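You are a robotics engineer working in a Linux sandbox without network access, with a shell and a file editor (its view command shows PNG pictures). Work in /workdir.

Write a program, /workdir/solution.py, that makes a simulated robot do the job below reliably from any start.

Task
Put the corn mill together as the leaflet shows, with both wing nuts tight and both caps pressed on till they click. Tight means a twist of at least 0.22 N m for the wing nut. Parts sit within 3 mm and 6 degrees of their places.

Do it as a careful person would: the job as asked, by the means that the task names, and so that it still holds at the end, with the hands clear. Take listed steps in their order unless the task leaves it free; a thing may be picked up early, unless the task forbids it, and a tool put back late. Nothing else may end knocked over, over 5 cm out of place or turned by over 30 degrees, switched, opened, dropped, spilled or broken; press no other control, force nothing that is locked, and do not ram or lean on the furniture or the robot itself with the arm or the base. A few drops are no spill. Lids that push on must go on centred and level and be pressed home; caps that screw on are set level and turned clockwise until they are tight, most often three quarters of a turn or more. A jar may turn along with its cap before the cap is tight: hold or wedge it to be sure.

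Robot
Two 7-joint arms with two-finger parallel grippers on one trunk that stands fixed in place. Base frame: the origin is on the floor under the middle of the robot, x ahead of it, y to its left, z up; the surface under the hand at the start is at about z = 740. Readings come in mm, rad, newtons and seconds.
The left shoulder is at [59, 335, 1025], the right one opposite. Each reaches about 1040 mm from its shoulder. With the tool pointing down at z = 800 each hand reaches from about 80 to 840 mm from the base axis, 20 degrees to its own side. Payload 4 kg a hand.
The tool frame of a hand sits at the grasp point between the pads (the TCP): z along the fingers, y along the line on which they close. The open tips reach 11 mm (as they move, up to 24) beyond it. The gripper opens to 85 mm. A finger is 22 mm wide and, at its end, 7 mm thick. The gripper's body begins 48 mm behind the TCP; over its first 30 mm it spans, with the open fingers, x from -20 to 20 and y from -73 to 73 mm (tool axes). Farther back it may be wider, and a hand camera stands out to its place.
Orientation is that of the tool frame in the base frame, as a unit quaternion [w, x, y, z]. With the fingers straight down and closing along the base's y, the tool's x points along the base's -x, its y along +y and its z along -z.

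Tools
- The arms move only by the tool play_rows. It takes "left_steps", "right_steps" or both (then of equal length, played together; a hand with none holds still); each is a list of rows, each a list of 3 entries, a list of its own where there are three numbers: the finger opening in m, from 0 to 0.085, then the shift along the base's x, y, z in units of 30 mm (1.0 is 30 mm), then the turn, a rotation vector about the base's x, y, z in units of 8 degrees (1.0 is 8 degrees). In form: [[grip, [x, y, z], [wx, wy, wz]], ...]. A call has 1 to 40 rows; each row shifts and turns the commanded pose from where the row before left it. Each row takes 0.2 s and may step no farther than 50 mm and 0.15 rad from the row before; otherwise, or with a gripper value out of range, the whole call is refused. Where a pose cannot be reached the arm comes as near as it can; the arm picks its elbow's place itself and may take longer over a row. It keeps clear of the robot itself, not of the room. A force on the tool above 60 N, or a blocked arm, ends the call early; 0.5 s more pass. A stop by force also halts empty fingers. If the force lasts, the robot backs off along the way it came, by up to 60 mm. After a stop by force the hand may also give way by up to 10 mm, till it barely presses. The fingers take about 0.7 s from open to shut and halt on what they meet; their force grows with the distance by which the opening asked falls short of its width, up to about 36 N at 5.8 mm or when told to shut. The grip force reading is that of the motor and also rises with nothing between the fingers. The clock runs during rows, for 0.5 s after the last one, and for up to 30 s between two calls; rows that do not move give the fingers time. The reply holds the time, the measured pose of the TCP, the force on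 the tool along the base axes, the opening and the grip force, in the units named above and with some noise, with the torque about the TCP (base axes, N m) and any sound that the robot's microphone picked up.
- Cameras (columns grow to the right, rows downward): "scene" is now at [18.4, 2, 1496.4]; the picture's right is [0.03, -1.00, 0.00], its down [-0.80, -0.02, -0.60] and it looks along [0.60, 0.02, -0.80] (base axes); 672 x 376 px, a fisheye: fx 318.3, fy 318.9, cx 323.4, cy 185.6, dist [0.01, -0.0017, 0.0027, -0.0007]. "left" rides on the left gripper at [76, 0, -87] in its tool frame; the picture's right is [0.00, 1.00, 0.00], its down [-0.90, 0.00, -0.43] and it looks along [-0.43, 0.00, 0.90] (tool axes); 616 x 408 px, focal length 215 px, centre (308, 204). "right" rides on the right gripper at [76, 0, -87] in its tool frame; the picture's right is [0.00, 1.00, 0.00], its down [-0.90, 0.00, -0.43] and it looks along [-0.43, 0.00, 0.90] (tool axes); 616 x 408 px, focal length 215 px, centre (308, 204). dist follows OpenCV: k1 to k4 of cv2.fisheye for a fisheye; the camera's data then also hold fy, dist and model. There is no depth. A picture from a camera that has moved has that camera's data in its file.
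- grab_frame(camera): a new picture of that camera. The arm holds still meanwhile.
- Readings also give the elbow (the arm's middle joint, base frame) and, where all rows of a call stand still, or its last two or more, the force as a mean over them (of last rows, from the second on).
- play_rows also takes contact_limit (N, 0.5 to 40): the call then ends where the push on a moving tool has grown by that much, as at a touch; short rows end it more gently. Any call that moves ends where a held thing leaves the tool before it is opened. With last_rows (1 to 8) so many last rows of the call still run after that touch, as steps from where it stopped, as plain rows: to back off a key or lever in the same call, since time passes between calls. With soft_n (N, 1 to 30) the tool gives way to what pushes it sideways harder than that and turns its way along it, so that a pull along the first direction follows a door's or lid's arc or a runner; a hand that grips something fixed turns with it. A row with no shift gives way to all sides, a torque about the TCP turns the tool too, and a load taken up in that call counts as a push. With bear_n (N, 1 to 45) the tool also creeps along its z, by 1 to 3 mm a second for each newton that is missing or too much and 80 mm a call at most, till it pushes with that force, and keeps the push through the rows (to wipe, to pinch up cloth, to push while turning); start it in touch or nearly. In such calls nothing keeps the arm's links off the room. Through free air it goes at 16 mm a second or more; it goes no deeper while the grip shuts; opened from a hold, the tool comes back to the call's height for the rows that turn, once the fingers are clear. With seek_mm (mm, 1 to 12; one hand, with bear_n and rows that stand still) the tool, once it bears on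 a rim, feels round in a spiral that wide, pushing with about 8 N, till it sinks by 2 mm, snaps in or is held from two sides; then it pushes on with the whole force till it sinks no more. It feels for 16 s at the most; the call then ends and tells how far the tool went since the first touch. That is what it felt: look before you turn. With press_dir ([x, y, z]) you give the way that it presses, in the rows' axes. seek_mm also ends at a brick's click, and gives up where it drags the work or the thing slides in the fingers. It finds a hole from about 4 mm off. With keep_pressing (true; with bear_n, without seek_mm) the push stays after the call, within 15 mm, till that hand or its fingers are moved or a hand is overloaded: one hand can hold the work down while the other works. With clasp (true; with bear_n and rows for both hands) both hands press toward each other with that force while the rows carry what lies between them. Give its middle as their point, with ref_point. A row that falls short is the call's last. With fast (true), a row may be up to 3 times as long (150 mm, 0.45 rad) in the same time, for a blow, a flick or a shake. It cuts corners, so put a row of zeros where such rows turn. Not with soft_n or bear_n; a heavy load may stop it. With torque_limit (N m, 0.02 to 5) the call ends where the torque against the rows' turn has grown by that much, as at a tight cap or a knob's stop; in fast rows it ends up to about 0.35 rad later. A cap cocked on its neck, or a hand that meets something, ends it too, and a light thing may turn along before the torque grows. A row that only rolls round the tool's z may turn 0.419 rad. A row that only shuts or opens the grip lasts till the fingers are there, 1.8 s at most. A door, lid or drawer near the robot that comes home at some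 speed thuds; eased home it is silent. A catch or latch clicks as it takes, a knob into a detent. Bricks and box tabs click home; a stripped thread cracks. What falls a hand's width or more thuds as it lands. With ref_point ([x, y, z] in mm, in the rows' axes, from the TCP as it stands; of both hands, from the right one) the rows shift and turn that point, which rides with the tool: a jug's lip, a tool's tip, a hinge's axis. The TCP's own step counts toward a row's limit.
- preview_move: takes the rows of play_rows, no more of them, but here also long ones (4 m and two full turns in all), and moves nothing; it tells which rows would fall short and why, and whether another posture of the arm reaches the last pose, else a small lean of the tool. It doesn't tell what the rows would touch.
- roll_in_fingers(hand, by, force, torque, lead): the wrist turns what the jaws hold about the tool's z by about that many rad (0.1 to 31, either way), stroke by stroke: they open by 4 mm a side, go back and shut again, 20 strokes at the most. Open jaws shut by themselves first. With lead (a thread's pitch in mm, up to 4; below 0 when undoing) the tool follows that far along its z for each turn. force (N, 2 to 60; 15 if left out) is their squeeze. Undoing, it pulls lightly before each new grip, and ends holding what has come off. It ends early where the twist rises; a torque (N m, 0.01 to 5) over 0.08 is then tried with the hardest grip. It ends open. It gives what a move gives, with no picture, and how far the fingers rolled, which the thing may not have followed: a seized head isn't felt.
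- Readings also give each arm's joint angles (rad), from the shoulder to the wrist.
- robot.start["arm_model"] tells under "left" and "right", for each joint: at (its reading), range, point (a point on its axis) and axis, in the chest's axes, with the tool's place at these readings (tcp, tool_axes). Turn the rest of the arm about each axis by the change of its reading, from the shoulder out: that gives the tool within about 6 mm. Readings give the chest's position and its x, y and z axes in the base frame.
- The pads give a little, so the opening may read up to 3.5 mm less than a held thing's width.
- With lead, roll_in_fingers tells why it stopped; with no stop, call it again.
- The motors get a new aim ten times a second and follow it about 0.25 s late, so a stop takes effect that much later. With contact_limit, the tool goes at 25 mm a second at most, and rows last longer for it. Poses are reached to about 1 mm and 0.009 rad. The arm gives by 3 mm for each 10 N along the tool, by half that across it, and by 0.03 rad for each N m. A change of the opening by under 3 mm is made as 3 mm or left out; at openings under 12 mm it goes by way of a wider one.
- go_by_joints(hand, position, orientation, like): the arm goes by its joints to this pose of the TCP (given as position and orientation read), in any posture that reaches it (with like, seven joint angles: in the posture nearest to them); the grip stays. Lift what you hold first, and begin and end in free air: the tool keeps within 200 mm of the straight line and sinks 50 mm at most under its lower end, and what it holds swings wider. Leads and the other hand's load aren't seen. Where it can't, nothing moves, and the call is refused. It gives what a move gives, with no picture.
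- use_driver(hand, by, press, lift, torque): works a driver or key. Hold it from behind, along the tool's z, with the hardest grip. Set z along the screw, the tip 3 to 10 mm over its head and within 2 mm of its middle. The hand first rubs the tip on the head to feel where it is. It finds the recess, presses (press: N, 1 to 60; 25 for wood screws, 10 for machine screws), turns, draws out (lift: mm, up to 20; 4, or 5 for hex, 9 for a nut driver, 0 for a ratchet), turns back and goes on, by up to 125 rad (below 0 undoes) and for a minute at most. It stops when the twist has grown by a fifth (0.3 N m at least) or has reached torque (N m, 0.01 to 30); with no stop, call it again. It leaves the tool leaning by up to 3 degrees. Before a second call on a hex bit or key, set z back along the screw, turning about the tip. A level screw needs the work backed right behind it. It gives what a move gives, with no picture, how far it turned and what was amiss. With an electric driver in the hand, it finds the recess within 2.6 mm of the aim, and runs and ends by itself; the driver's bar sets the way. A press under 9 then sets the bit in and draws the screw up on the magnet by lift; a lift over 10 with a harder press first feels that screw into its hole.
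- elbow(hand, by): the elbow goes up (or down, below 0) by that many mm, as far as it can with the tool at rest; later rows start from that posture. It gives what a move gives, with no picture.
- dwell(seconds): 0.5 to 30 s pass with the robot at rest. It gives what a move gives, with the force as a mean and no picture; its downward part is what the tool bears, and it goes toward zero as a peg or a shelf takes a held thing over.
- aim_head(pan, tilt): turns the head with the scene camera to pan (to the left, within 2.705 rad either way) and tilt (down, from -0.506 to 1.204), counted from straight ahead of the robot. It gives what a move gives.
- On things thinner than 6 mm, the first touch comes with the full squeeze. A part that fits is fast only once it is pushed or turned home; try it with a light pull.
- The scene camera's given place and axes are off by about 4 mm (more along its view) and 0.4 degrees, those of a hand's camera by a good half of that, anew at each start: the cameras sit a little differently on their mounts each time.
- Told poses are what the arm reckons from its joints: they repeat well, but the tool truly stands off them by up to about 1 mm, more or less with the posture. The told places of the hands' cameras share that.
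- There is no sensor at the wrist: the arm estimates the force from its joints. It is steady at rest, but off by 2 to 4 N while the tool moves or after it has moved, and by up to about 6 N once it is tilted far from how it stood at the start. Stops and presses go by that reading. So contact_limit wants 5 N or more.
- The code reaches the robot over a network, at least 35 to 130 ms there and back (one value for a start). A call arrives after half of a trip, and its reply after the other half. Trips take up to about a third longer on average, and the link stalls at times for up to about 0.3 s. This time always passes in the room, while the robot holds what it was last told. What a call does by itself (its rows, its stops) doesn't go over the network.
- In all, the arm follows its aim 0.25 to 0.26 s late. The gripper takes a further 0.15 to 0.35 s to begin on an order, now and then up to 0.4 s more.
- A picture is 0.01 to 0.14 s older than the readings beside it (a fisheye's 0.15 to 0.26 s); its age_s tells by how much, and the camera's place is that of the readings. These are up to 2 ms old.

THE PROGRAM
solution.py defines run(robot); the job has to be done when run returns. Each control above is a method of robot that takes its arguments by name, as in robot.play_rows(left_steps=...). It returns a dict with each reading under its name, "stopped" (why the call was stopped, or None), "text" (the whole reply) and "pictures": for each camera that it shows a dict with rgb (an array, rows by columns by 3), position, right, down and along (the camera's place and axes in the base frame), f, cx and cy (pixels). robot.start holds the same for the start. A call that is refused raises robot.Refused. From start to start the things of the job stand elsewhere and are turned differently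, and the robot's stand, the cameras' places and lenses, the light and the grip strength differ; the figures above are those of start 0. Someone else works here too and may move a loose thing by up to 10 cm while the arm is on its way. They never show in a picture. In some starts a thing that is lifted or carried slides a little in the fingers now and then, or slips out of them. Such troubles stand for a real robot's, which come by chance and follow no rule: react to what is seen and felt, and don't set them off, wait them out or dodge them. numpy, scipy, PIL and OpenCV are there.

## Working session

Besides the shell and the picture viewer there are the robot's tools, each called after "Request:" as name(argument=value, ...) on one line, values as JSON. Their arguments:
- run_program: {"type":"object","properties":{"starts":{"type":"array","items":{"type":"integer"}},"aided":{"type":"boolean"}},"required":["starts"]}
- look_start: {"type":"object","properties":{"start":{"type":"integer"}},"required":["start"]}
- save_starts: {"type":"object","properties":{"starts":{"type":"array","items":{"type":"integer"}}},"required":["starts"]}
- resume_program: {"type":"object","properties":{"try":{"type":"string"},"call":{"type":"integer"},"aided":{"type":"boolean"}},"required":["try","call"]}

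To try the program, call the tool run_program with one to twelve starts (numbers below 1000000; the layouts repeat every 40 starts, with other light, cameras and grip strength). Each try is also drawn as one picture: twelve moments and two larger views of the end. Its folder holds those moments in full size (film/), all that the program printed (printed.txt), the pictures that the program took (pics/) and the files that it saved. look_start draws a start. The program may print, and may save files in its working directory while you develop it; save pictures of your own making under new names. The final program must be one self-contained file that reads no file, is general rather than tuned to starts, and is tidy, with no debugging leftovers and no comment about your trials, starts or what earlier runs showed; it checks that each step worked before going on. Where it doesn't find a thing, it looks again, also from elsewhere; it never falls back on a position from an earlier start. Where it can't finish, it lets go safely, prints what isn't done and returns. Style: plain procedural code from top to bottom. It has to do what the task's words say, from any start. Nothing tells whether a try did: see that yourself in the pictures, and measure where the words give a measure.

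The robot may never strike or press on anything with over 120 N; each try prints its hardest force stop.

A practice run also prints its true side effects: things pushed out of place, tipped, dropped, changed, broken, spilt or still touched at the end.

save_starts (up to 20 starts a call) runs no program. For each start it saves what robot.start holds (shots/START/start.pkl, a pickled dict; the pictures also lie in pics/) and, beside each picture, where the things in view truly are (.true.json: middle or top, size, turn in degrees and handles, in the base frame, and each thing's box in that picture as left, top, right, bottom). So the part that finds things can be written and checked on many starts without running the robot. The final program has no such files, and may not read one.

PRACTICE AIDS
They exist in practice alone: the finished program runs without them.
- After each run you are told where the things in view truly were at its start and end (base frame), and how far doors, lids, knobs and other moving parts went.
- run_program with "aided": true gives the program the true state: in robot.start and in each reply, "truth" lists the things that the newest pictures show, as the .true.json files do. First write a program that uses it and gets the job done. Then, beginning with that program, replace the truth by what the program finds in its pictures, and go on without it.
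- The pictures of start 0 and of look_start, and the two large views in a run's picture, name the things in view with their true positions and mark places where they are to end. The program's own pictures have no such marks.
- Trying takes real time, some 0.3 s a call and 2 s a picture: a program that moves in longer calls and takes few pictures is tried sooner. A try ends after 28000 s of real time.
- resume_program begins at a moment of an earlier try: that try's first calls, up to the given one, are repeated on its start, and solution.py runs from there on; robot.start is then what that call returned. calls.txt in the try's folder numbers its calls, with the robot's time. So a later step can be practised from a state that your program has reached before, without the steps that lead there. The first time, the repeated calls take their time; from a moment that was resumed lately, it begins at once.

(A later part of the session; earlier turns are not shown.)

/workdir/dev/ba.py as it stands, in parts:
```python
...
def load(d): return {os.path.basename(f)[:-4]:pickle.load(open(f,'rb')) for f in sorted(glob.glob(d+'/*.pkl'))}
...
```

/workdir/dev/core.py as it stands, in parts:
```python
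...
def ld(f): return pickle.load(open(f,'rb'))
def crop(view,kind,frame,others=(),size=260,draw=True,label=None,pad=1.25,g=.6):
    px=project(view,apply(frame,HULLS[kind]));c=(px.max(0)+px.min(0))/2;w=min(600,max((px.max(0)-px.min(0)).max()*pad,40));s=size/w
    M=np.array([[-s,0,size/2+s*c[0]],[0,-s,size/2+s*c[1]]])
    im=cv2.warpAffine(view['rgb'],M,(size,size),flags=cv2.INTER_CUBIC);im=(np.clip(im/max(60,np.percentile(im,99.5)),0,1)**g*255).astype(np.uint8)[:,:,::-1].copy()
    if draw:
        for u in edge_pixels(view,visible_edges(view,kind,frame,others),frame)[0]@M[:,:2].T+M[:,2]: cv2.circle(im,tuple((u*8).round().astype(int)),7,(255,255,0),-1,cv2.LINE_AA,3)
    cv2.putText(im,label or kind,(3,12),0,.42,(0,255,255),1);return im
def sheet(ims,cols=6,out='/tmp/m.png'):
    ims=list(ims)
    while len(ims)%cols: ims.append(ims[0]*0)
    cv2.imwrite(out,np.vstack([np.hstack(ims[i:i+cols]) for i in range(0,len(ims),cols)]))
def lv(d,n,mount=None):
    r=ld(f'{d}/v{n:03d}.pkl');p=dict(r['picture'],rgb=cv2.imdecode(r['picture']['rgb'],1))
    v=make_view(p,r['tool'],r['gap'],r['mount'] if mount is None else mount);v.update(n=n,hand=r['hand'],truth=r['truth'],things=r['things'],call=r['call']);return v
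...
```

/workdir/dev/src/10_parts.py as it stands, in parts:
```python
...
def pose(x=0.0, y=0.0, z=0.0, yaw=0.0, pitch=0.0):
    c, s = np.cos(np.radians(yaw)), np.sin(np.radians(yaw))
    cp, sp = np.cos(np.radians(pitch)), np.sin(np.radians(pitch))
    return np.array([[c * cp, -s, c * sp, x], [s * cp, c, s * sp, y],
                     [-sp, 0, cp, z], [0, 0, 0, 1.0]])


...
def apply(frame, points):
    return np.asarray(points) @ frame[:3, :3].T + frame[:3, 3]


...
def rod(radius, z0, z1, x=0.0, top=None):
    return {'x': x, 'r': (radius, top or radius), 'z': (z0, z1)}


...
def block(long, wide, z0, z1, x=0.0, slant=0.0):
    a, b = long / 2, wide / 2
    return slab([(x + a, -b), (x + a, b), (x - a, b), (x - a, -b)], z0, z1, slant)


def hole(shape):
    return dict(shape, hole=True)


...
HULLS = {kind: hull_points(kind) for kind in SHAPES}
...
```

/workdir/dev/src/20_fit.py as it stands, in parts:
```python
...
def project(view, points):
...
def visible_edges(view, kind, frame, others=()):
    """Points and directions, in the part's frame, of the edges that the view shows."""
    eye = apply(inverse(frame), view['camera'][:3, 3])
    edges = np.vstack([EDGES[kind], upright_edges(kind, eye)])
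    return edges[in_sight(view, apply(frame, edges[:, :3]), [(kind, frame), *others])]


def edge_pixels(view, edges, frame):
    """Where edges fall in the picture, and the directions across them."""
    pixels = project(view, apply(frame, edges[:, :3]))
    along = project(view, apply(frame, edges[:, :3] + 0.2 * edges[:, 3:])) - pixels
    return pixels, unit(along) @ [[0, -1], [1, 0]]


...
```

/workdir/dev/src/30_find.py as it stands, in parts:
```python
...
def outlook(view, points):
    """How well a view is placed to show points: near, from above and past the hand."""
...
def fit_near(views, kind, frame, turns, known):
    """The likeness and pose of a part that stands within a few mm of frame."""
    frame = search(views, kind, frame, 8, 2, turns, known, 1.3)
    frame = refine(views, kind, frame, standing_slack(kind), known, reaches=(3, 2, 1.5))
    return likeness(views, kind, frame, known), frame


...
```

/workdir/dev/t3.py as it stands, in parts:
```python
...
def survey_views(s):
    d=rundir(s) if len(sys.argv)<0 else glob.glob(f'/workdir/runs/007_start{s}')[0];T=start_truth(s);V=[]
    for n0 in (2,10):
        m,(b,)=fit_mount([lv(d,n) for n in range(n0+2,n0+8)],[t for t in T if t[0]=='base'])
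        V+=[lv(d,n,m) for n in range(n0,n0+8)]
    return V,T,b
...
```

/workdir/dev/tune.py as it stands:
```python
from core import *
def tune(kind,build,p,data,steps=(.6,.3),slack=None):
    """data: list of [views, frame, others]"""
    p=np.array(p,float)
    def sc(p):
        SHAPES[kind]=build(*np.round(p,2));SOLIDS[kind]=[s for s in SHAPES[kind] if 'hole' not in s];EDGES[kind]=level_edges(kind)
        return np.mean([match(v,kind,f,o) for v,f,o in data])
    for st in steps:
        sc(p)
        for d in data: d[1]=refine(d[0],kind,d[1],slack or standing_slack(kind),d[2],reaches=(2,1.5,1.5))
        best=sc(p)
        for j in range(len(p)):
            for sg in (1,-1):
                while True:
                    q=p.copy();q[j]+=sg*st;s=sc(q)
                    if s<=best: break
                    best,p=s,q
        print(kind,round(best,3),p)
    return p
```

View /tmp/m.png

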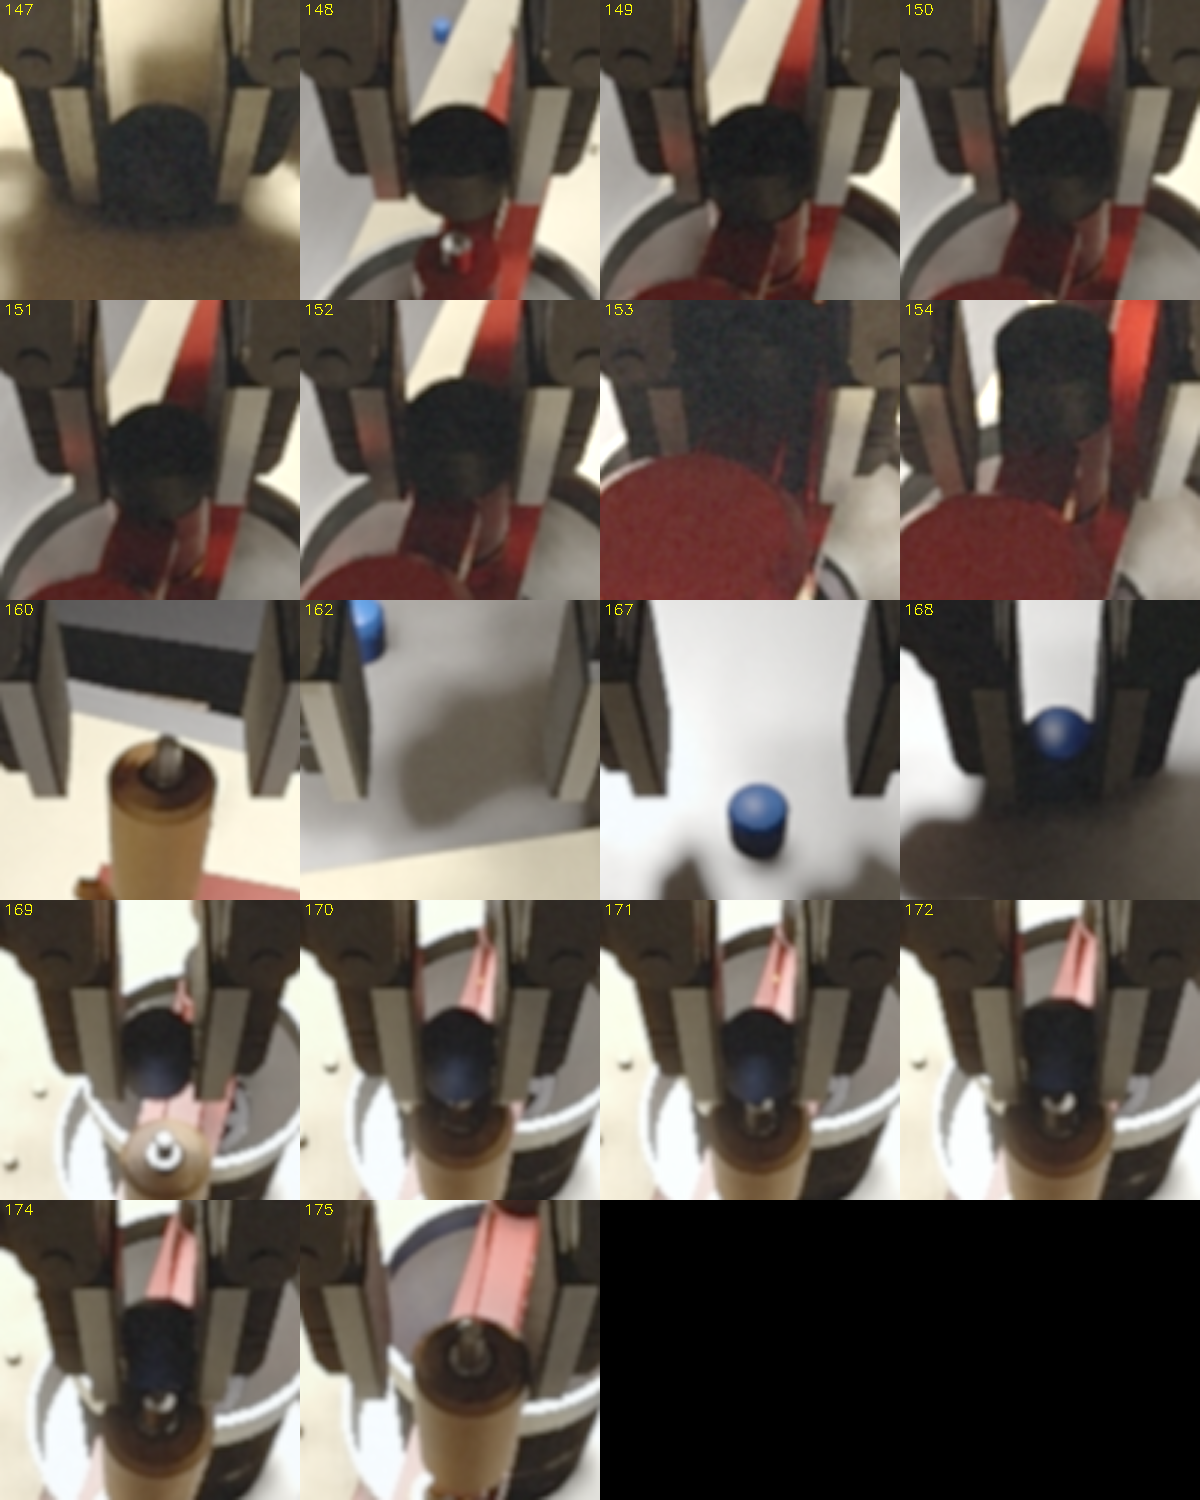

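View /workdir/runs/016_start1/film.png

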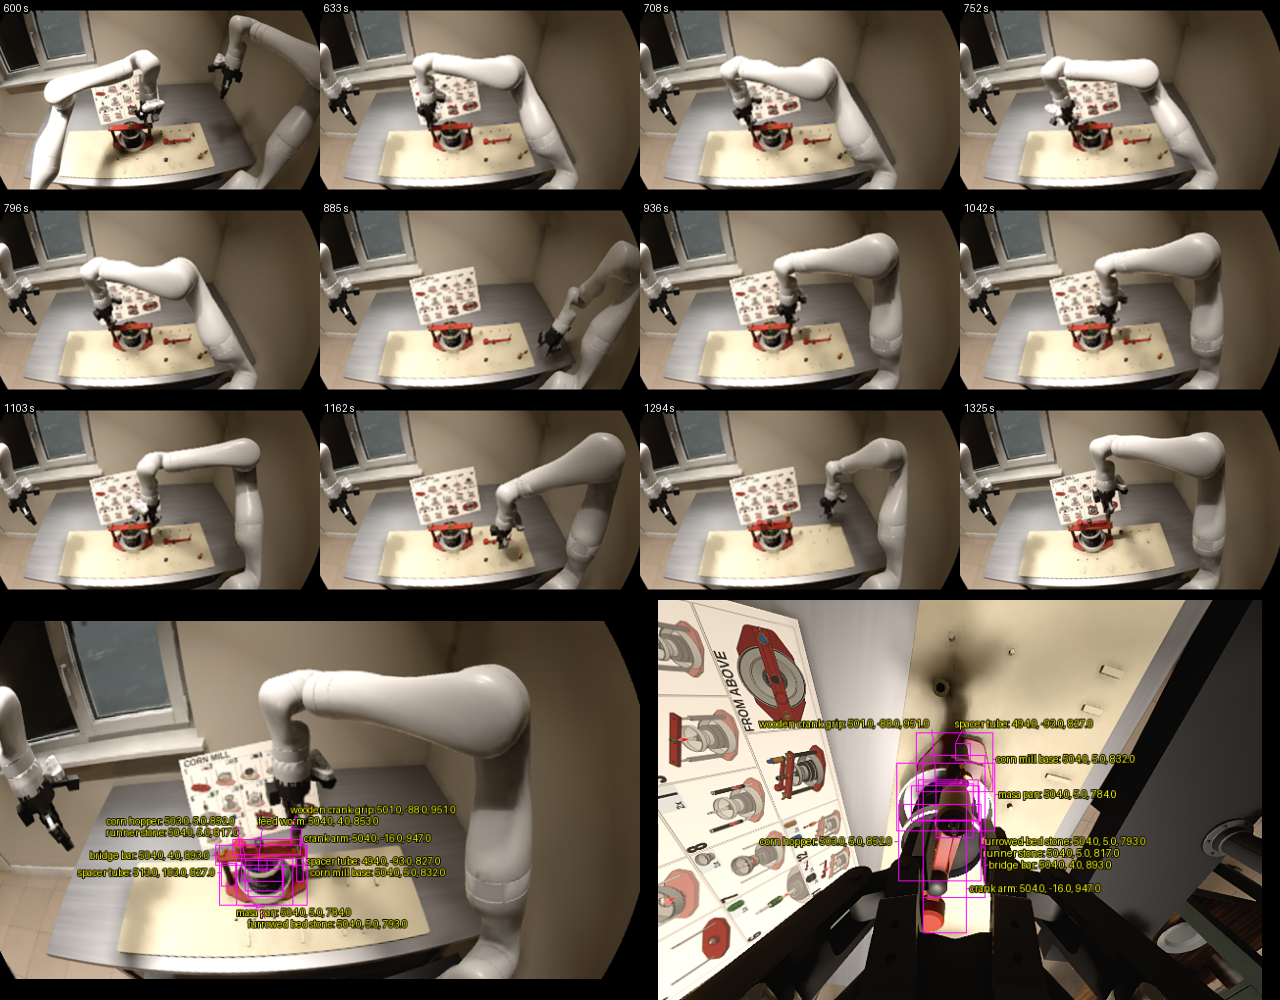

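```bash
cd /workdir/runs; grep -H heard */log.txt | cut -c1-220; grep -l heard */calls.txt; ls 016_start1/film; cat 016_start1/printed.txt; tail -22 016_start1/calls.txt | cut -c1-200; ls /workdir /workdir/runs/001*
```

```text
016_start1/log.txt:    #556 1214 r bear=25 [504.2 7.7 959.8] yaw -79.9 F [-1.4 -4.9 24.8] Tz 0.03 gap 20.8 | heard: snap
016_start1/log.txt:    #612 1311 r cont=9 [ 498.5 -85.1 1003.2] yaw 99.2 F [-1.8 -2.2 0.2] Tz -0.04 gap 14.4 | heard: pop / stopped in row 10 (right hand): the force on the tool changed by as much as was asked; the comma
016_start1/log.txt:    #622 1323 r  [500.8 -80. 993.3] yaw 99.3 F [ 0.3 -2. -2.3] Tz -0.01 gap 28.4 | heard: snap
00_600s.png
01_633s.png
02_708s.png
03_752s.png
04_796s.png
05_885s.png
06_936s.png
07_1042s.png
08_1103s.png
09_1162s.png
10_1294s.png
11_1325s.png
604 1297.2 s play_rows
605 1299.5 s play_rows
606 1300.7 s play_rows
607 1300.8 s grab_frame
608 1302.7 s play_rows
609 1306.8 s play_rows
610 1306.9 s grab_frame
611 1308.2 s play_rows
612 1310.8 s play_rows
613 1311.0 s grab_frame
614 1313.2 s play_rows
615 1313.3 s grab_frame
616 1315.5 s play_rows
617 1315.7 s grab_frame
618 1317.9 s play_rows
619 1318.0 s grab_frame
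620 1320.3 s play_rows
621 1320.4 s grab_frame
622 1323.1 s play_rows
623 1324.3 s play_rows
624 1324.4 s grab_frame
625 1325.3 s play_rows
/workdir:
dev
pics
runs
shots
solution.py
start0ls: cannot access '/workdir/runs/001*': No such file or directory
```

```bash
cd /workdir/dev; export OMP_NUM_THREADS=1; python3 vw.py 016_start1 160 169 174 175
```

```text
(no output)
```

View /tmp/m.png

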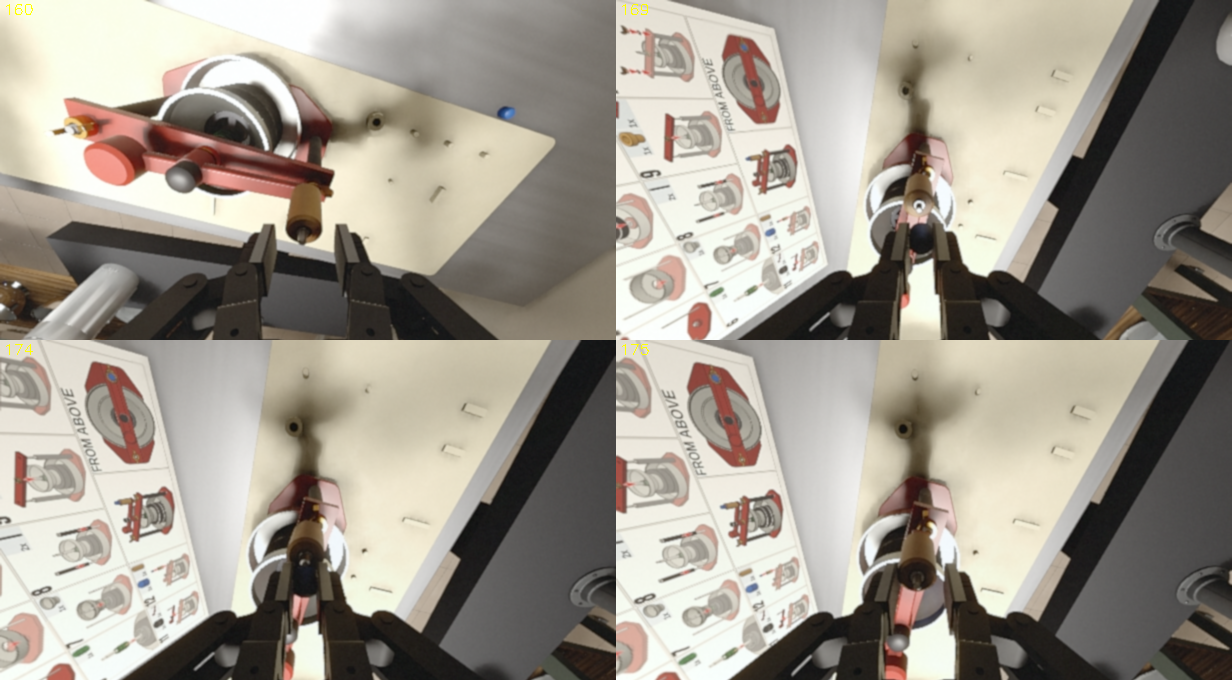

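```bash
cd /workdir/dev; export OMP_NUM_THREADS=1; cat t3.py; cat > /tmp/a.py <<'E'
import sys;sys.path.insert(0,'/workdir/dev')
from core import *
d='/workdir/runs/016_start1';ims=[]
for n,m in ((139,141),(140,141),(144,145),(158,159)):
    v=lv(d,n);t=[t for t in lv(d,m)['things'] if t['kind']=='crank'][0]
    ims+=[crop(v,'crank',t['pose'],size=600,draw=dr,pad=1.15,label=str(n))[150:450] for dr in (0,1)]
sheet(ims,2)
E
python3 /tmp/a.py
```

```text
from core import *
def survey_views(s):
    d=rundir(s) if len(sys.argv)<0 else glob.glob(f'/workdir/runs/007_start{s}')[0];T=start_truth(s);V=[]
    for n0 in (2,10):
        m,(b,)=fit_mount([lv(d,n) for n in range(n0+2,n0+8)],[t for t in T if t[0]=='base'])
        V+=[lv(d,n,m) for n in range(n0,n0+8)]
    return V,T,b
if __name__=='__main__':
    V,T,b=survey_views(8);x,y=b[:2,3];ims=[]
    reg=(x-380,y-560,x+220,y+200)
    for k in ('tube','spindle','wing nut','washer'):
        likely_places(V,k,reg,[]);im=cv2.cvtColor(np.uint8(np.clip(MAPS[k]/MAPS[k].max(),0,1)*255),cv2.COLOR_GRAY2BGR)
        for kk,f in T:
            if kk==k: cv2.circle(im,(int((f[1,3]-reg[1])/2),int((f[0,3]-reg[0])/2)),9,(0,0,255))
        ims.append(im[::-1,::-1][:300,:380])
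    top=np.hstack(ims);ims=[]
    for k,f in T:
        if k in('tube','spindle','washer','bush'):
            vs=best_views(V,f[:3,3],3);print(k,[round(match([v],k,f),2) for v in vs],colour_share(vs,k,f))
            if k!='bush' and len(ims)<8: ims+=[crop(v,k,f,size=190,draw=False,pad=2.5 if k=='washer' else 1.2) for v in vs[:2]]
    cv2.imwrite('/tmp/m.png',np.vstack([top,np.hstack(ims)]))
```

View /tmp/m.png

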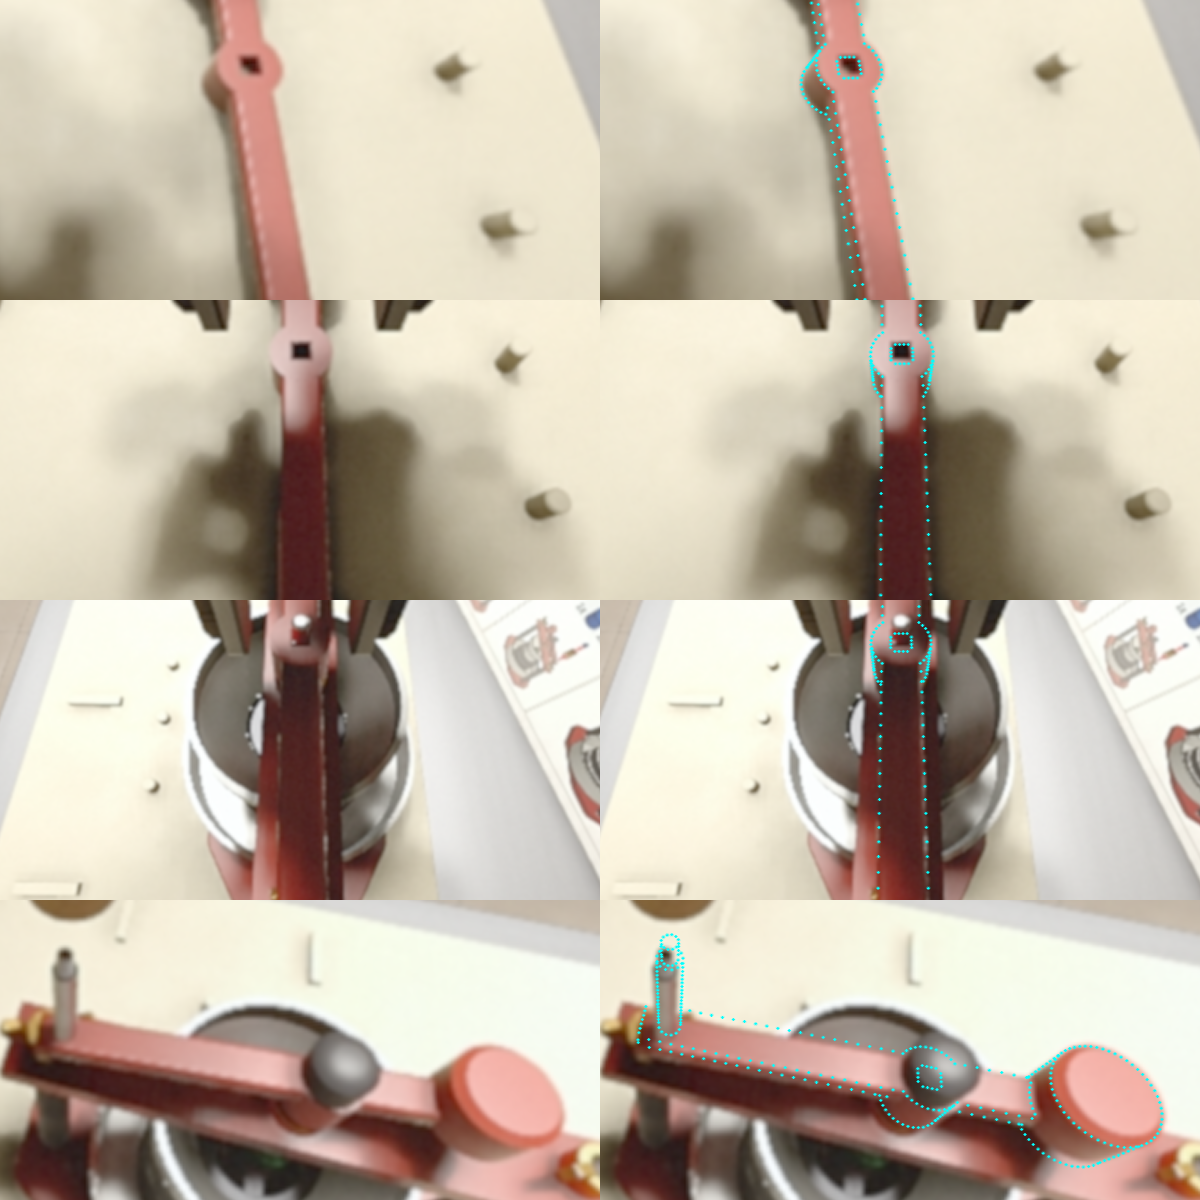

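```bash
cd /workdir/dev; export OMP_NUM_THREADS=1; cat > /tmp/a.py <<'E'
import sys;sys.path.insert(0,'/workdir/dev')
from tune import *
from t3 import survey_views
data=[]
for s in (4,6,8,19):
    V,T,b=survey_views(s);f=[f for k,f in T if k=='crank'][0]
    vs=sorted(V,key=lambda v:-outlook(v,apply(f,[[92,0,70],[-60,0,30]])).min())[:5]
    sc,f=fit_near(vs,'crank',f,(-2,0,2),[]);print(s,sc,f[:3,3]);data.append([vs,f,[]])
d='/workdir/runs/016_start1'
f=[t for t in lv(d,141)['things'] if t['kind']=='crank'][0]['pose'];data.append([[lv(d,n) for n in (139,140)],f,[]])
def B(px,e,z1,z2,r1,r2,cx,cr,c0,c1,w,a0,h): return [block(e-cx,w,a0,h,(e+cx)/2),rod(cr,c0,c1,cx),rod(11,0,h),rod(r1,h,z1,px),rod(r2,z1,z2,px),hole(block(7.6,7.6,-1,21))]
tune('crank',B,[92,100,66,75,3.9,2.5,-48,15.8,9,33.5,14,13,20],data,(1.2,.6,.3))
ims=[]
for vs,f,_ in data:
    for v in vs[:2]:
        g=f@pose(92,0,38);im=crop(v,'grip',g,size=240,draw=False,pad=1.5)
        px=project(v,apply(g,HULLS['grip']));c=(px.max(0)+px.min(0))/2;w=max((px.max(0)-px.min(0)).max()*1.5,40);s=240/w
        for u in 120-s*(edge_pixels(v,visible_edges(v,'crank',f),f)[0]-c): cv2.circle(im,tuple((u*8).round().astype(int)),5,(255,255,0),-1,cv2.LINE_AA,3)
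        ims.append(im)
sheet(ims,5)
E
python3 /tmp/a.py
```

```text
4 0.9674085992136247 [444.68 -88.38 750.  ]
6 0.9759984783370461 [ 475.23 -145.3   750.  ]
8 1.049253613839923 [ 478.31 -271.22  750.  ]
19 0.9186938448799457 [ 642.03 -153.48  750.  ]
crank 0.681 [ 90.8 100.   66.   75.    3.9   3.7 -48.   15.8  15.   33.5  14.   15.4  22.4]
crank 0.695 [ 90.2 100.   63.   72.    3.9   3.7 -48.   15.2  15.6  33.5  14.   15.4  21.8]
crank 0.707 [ 90.2  99.7  63.9  66.3   3.9   4.  -48.   15.5  15.6  33.8  13.7  15.4  22.1]
```

View /tmp/m.png

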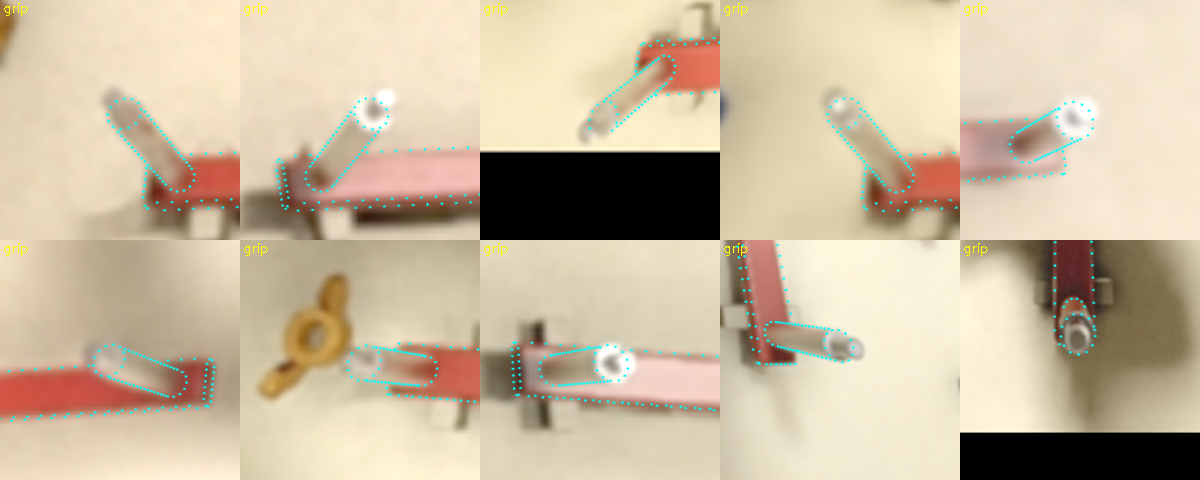

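```bash
cd /workdir/dev; export OMP_NUM_THREADS=1; cat > /tmp/a.py <<'E'
import sys;sys.path.insert(0,'/workdir/dev')
from tune import *
seen={}
for f in glob.glob('/workdir/shots/*/pics/*.true.json'):
    for t in json.load(open(f))['things']: seen.setdefault(t['name'],t)
for f in glob.glob('/workdir/runs/*/v*.pkl'):
    for t in ld(f)['truth'] or []: seen.setdefault(t['name'],t)
for t in seen.values(): print({k:v for k,v in t.items() if k not in('box',)})
d='/workdir/runs/016_start1'
def P(n,k): return [t for t in lv(d,n)['things'] if t['kind']==k][0]['pose']
f=P(168,'blue cap');f[2,3]=740
data=[[[lv(d,n) for n in (164,165,166,167)],f,[]],[[lv(d,161)],P(162,'blue cap'),[]]]
def B(r,h,r2,h2): return [rod(r,0,h),rod(r-.3,h,h+h2,top=r2)]
tune('blue cap',B,[7.2,11,4,2],data)
ims=[crop(lv(d,n),'blue cap',data[0][1],size=200,draw=dr) for n in (164,166,167) for dr in (0,1)]
data=[[[lv(d,n) for n in (145,146)],P(147,'black cap'),[]]]
tune('black cap',B,[10.3,14,5,4],data)
ims+=[crop(lv(d,n),'black cap',data[0][1],size=200,draw=dr) for n in (145,146,147) for dr in (0,1)]
sheet(ims,6)
E
python3 /tmp/a.py
```

```text
{'name': 'corn mill base', 'centre': [642.0, 62.0, 832.0], 'size': [232.0, 124.0, 165.0], 'yaw': -89.0, 'tilt': 0, 'foot_top_z': [750.0, 915.0]}
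{'name': 'masa pan', 'centre': [718.0, 418.0, 768.0], 'size': [153.0, 153.0, 36.0], 'yaw': 76.0, 'tilt': 0, 'foot_top_z': [750.0, 786.0]}
{'name': 'furrowed bed stone', 'centre': [677.0, 260.0, 769.0], 'size': [100.0, 100.0, 38.0], 'yaw': -89.0, 'tilt': 0, 'foot_top_z': [750.0, 788.0]}
{'name': 'bronze bush', 'centre': [541.0, 155.0, 760.0], 'size': [22.0, 22.0, 20.0], 'yaw': -40.0, 'tilt': 0, 'foot_top_z': [750.0, 770.0]}
{'name': 'steel spindle', 'centre': [695.0, -107.0, 822.0], 'size': [12.0, 12.0, 144.0], 'yaw': -89.0, 'tilt': 0, 'foot_top_z': [750.0, 894.0]}
{'name': 'runner stone', 'centre': [459.0, 429.0, 769.0], 'size': [100.0, 100.0, 38.0], 'yaw': 77.0, 'tilt': 0, 'foot_top_z': [750.0, 788.0]}
{'name': 'feed worm', 'centre': [533.0, 40.0, 765.0], 'size': [22.0, 22.0, 30.0], 'yaw': -89.0, 'tilt': 0, 'foot_top_z': [750.0, 780.0]}
{'name': 'corn hopper', 'centre': [481.0, 284.0, 780.0], 'size': [103.0, 106.0, 60.0], 'yaw': -94.0, 'tilt': 0, 'foot_top_z': [750.0, 810.0]}
{'name': 'spacer tube', 'centre': [696.0, -167.0, 811.0], 'size': [18.0, 18.0, 122.0], 'yaw': -89.0, 'tilt': 0, 'foot_top_z': [750.0, 872.0]}
{'name': 'bridge bar', 'centre': [473.0, 39.0, 762.0], 'size': [228.0, 32.0, 10.0], 'yaw': -89.0, 'tilt': 0, 'foot_top_z': [757.0, 767.0]}
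{'name': 'washer', 'centre': [476.0, -141.0, 758.0], 'size': [16.0, 16.0, 2.0], 'yaw': -89.0, 'tilt': 0, 'foot_top_z': [757.0, 759.0]}
{'name': 'crank arm', 'centre': [616.0, -191.0, 788.0], 'size': [164.0, 32.0, 76.0], 'yaw': -89.0, 'tilt': 0, 'foot_top_z': [750.0, 825.0]}
{'name': 'wooden crank grip', 'centre': [563.0, -307.0, 772.0], 'size': [24.0, 24.0, 44.0], 'yaw': 81.0, 'tilt': 0, 'foot_top_z': [750.0, 794.0]}
{'name': 'wing nut', 'centre': [403.0, -289.0, 760.0], 'size': [38.0, 17.0, 20.0], 'yaw': 150.0, 'tilt': 0, 'foot_top_z': [750.0, 770.0]}
{'name': 'black spindle cap', 'centre': [352.0, -153.0, 758.0], 'size': [21.0, 21.0, 17.0], 'yaw': -178.0, 'tilt': 0, 'foot_top_z': [750.0, 767.0]}
blue cap 0.864 [ 7.2 10.4  6.4  2.6]
blue cap 0.899 [ 7.2 10.7  6.4  2.6]
black cap 0.678 [ 9.7 15.2  3.8  4.6]
black cap 0.688 [ 9.7 15.2  3.8  4.6]
```

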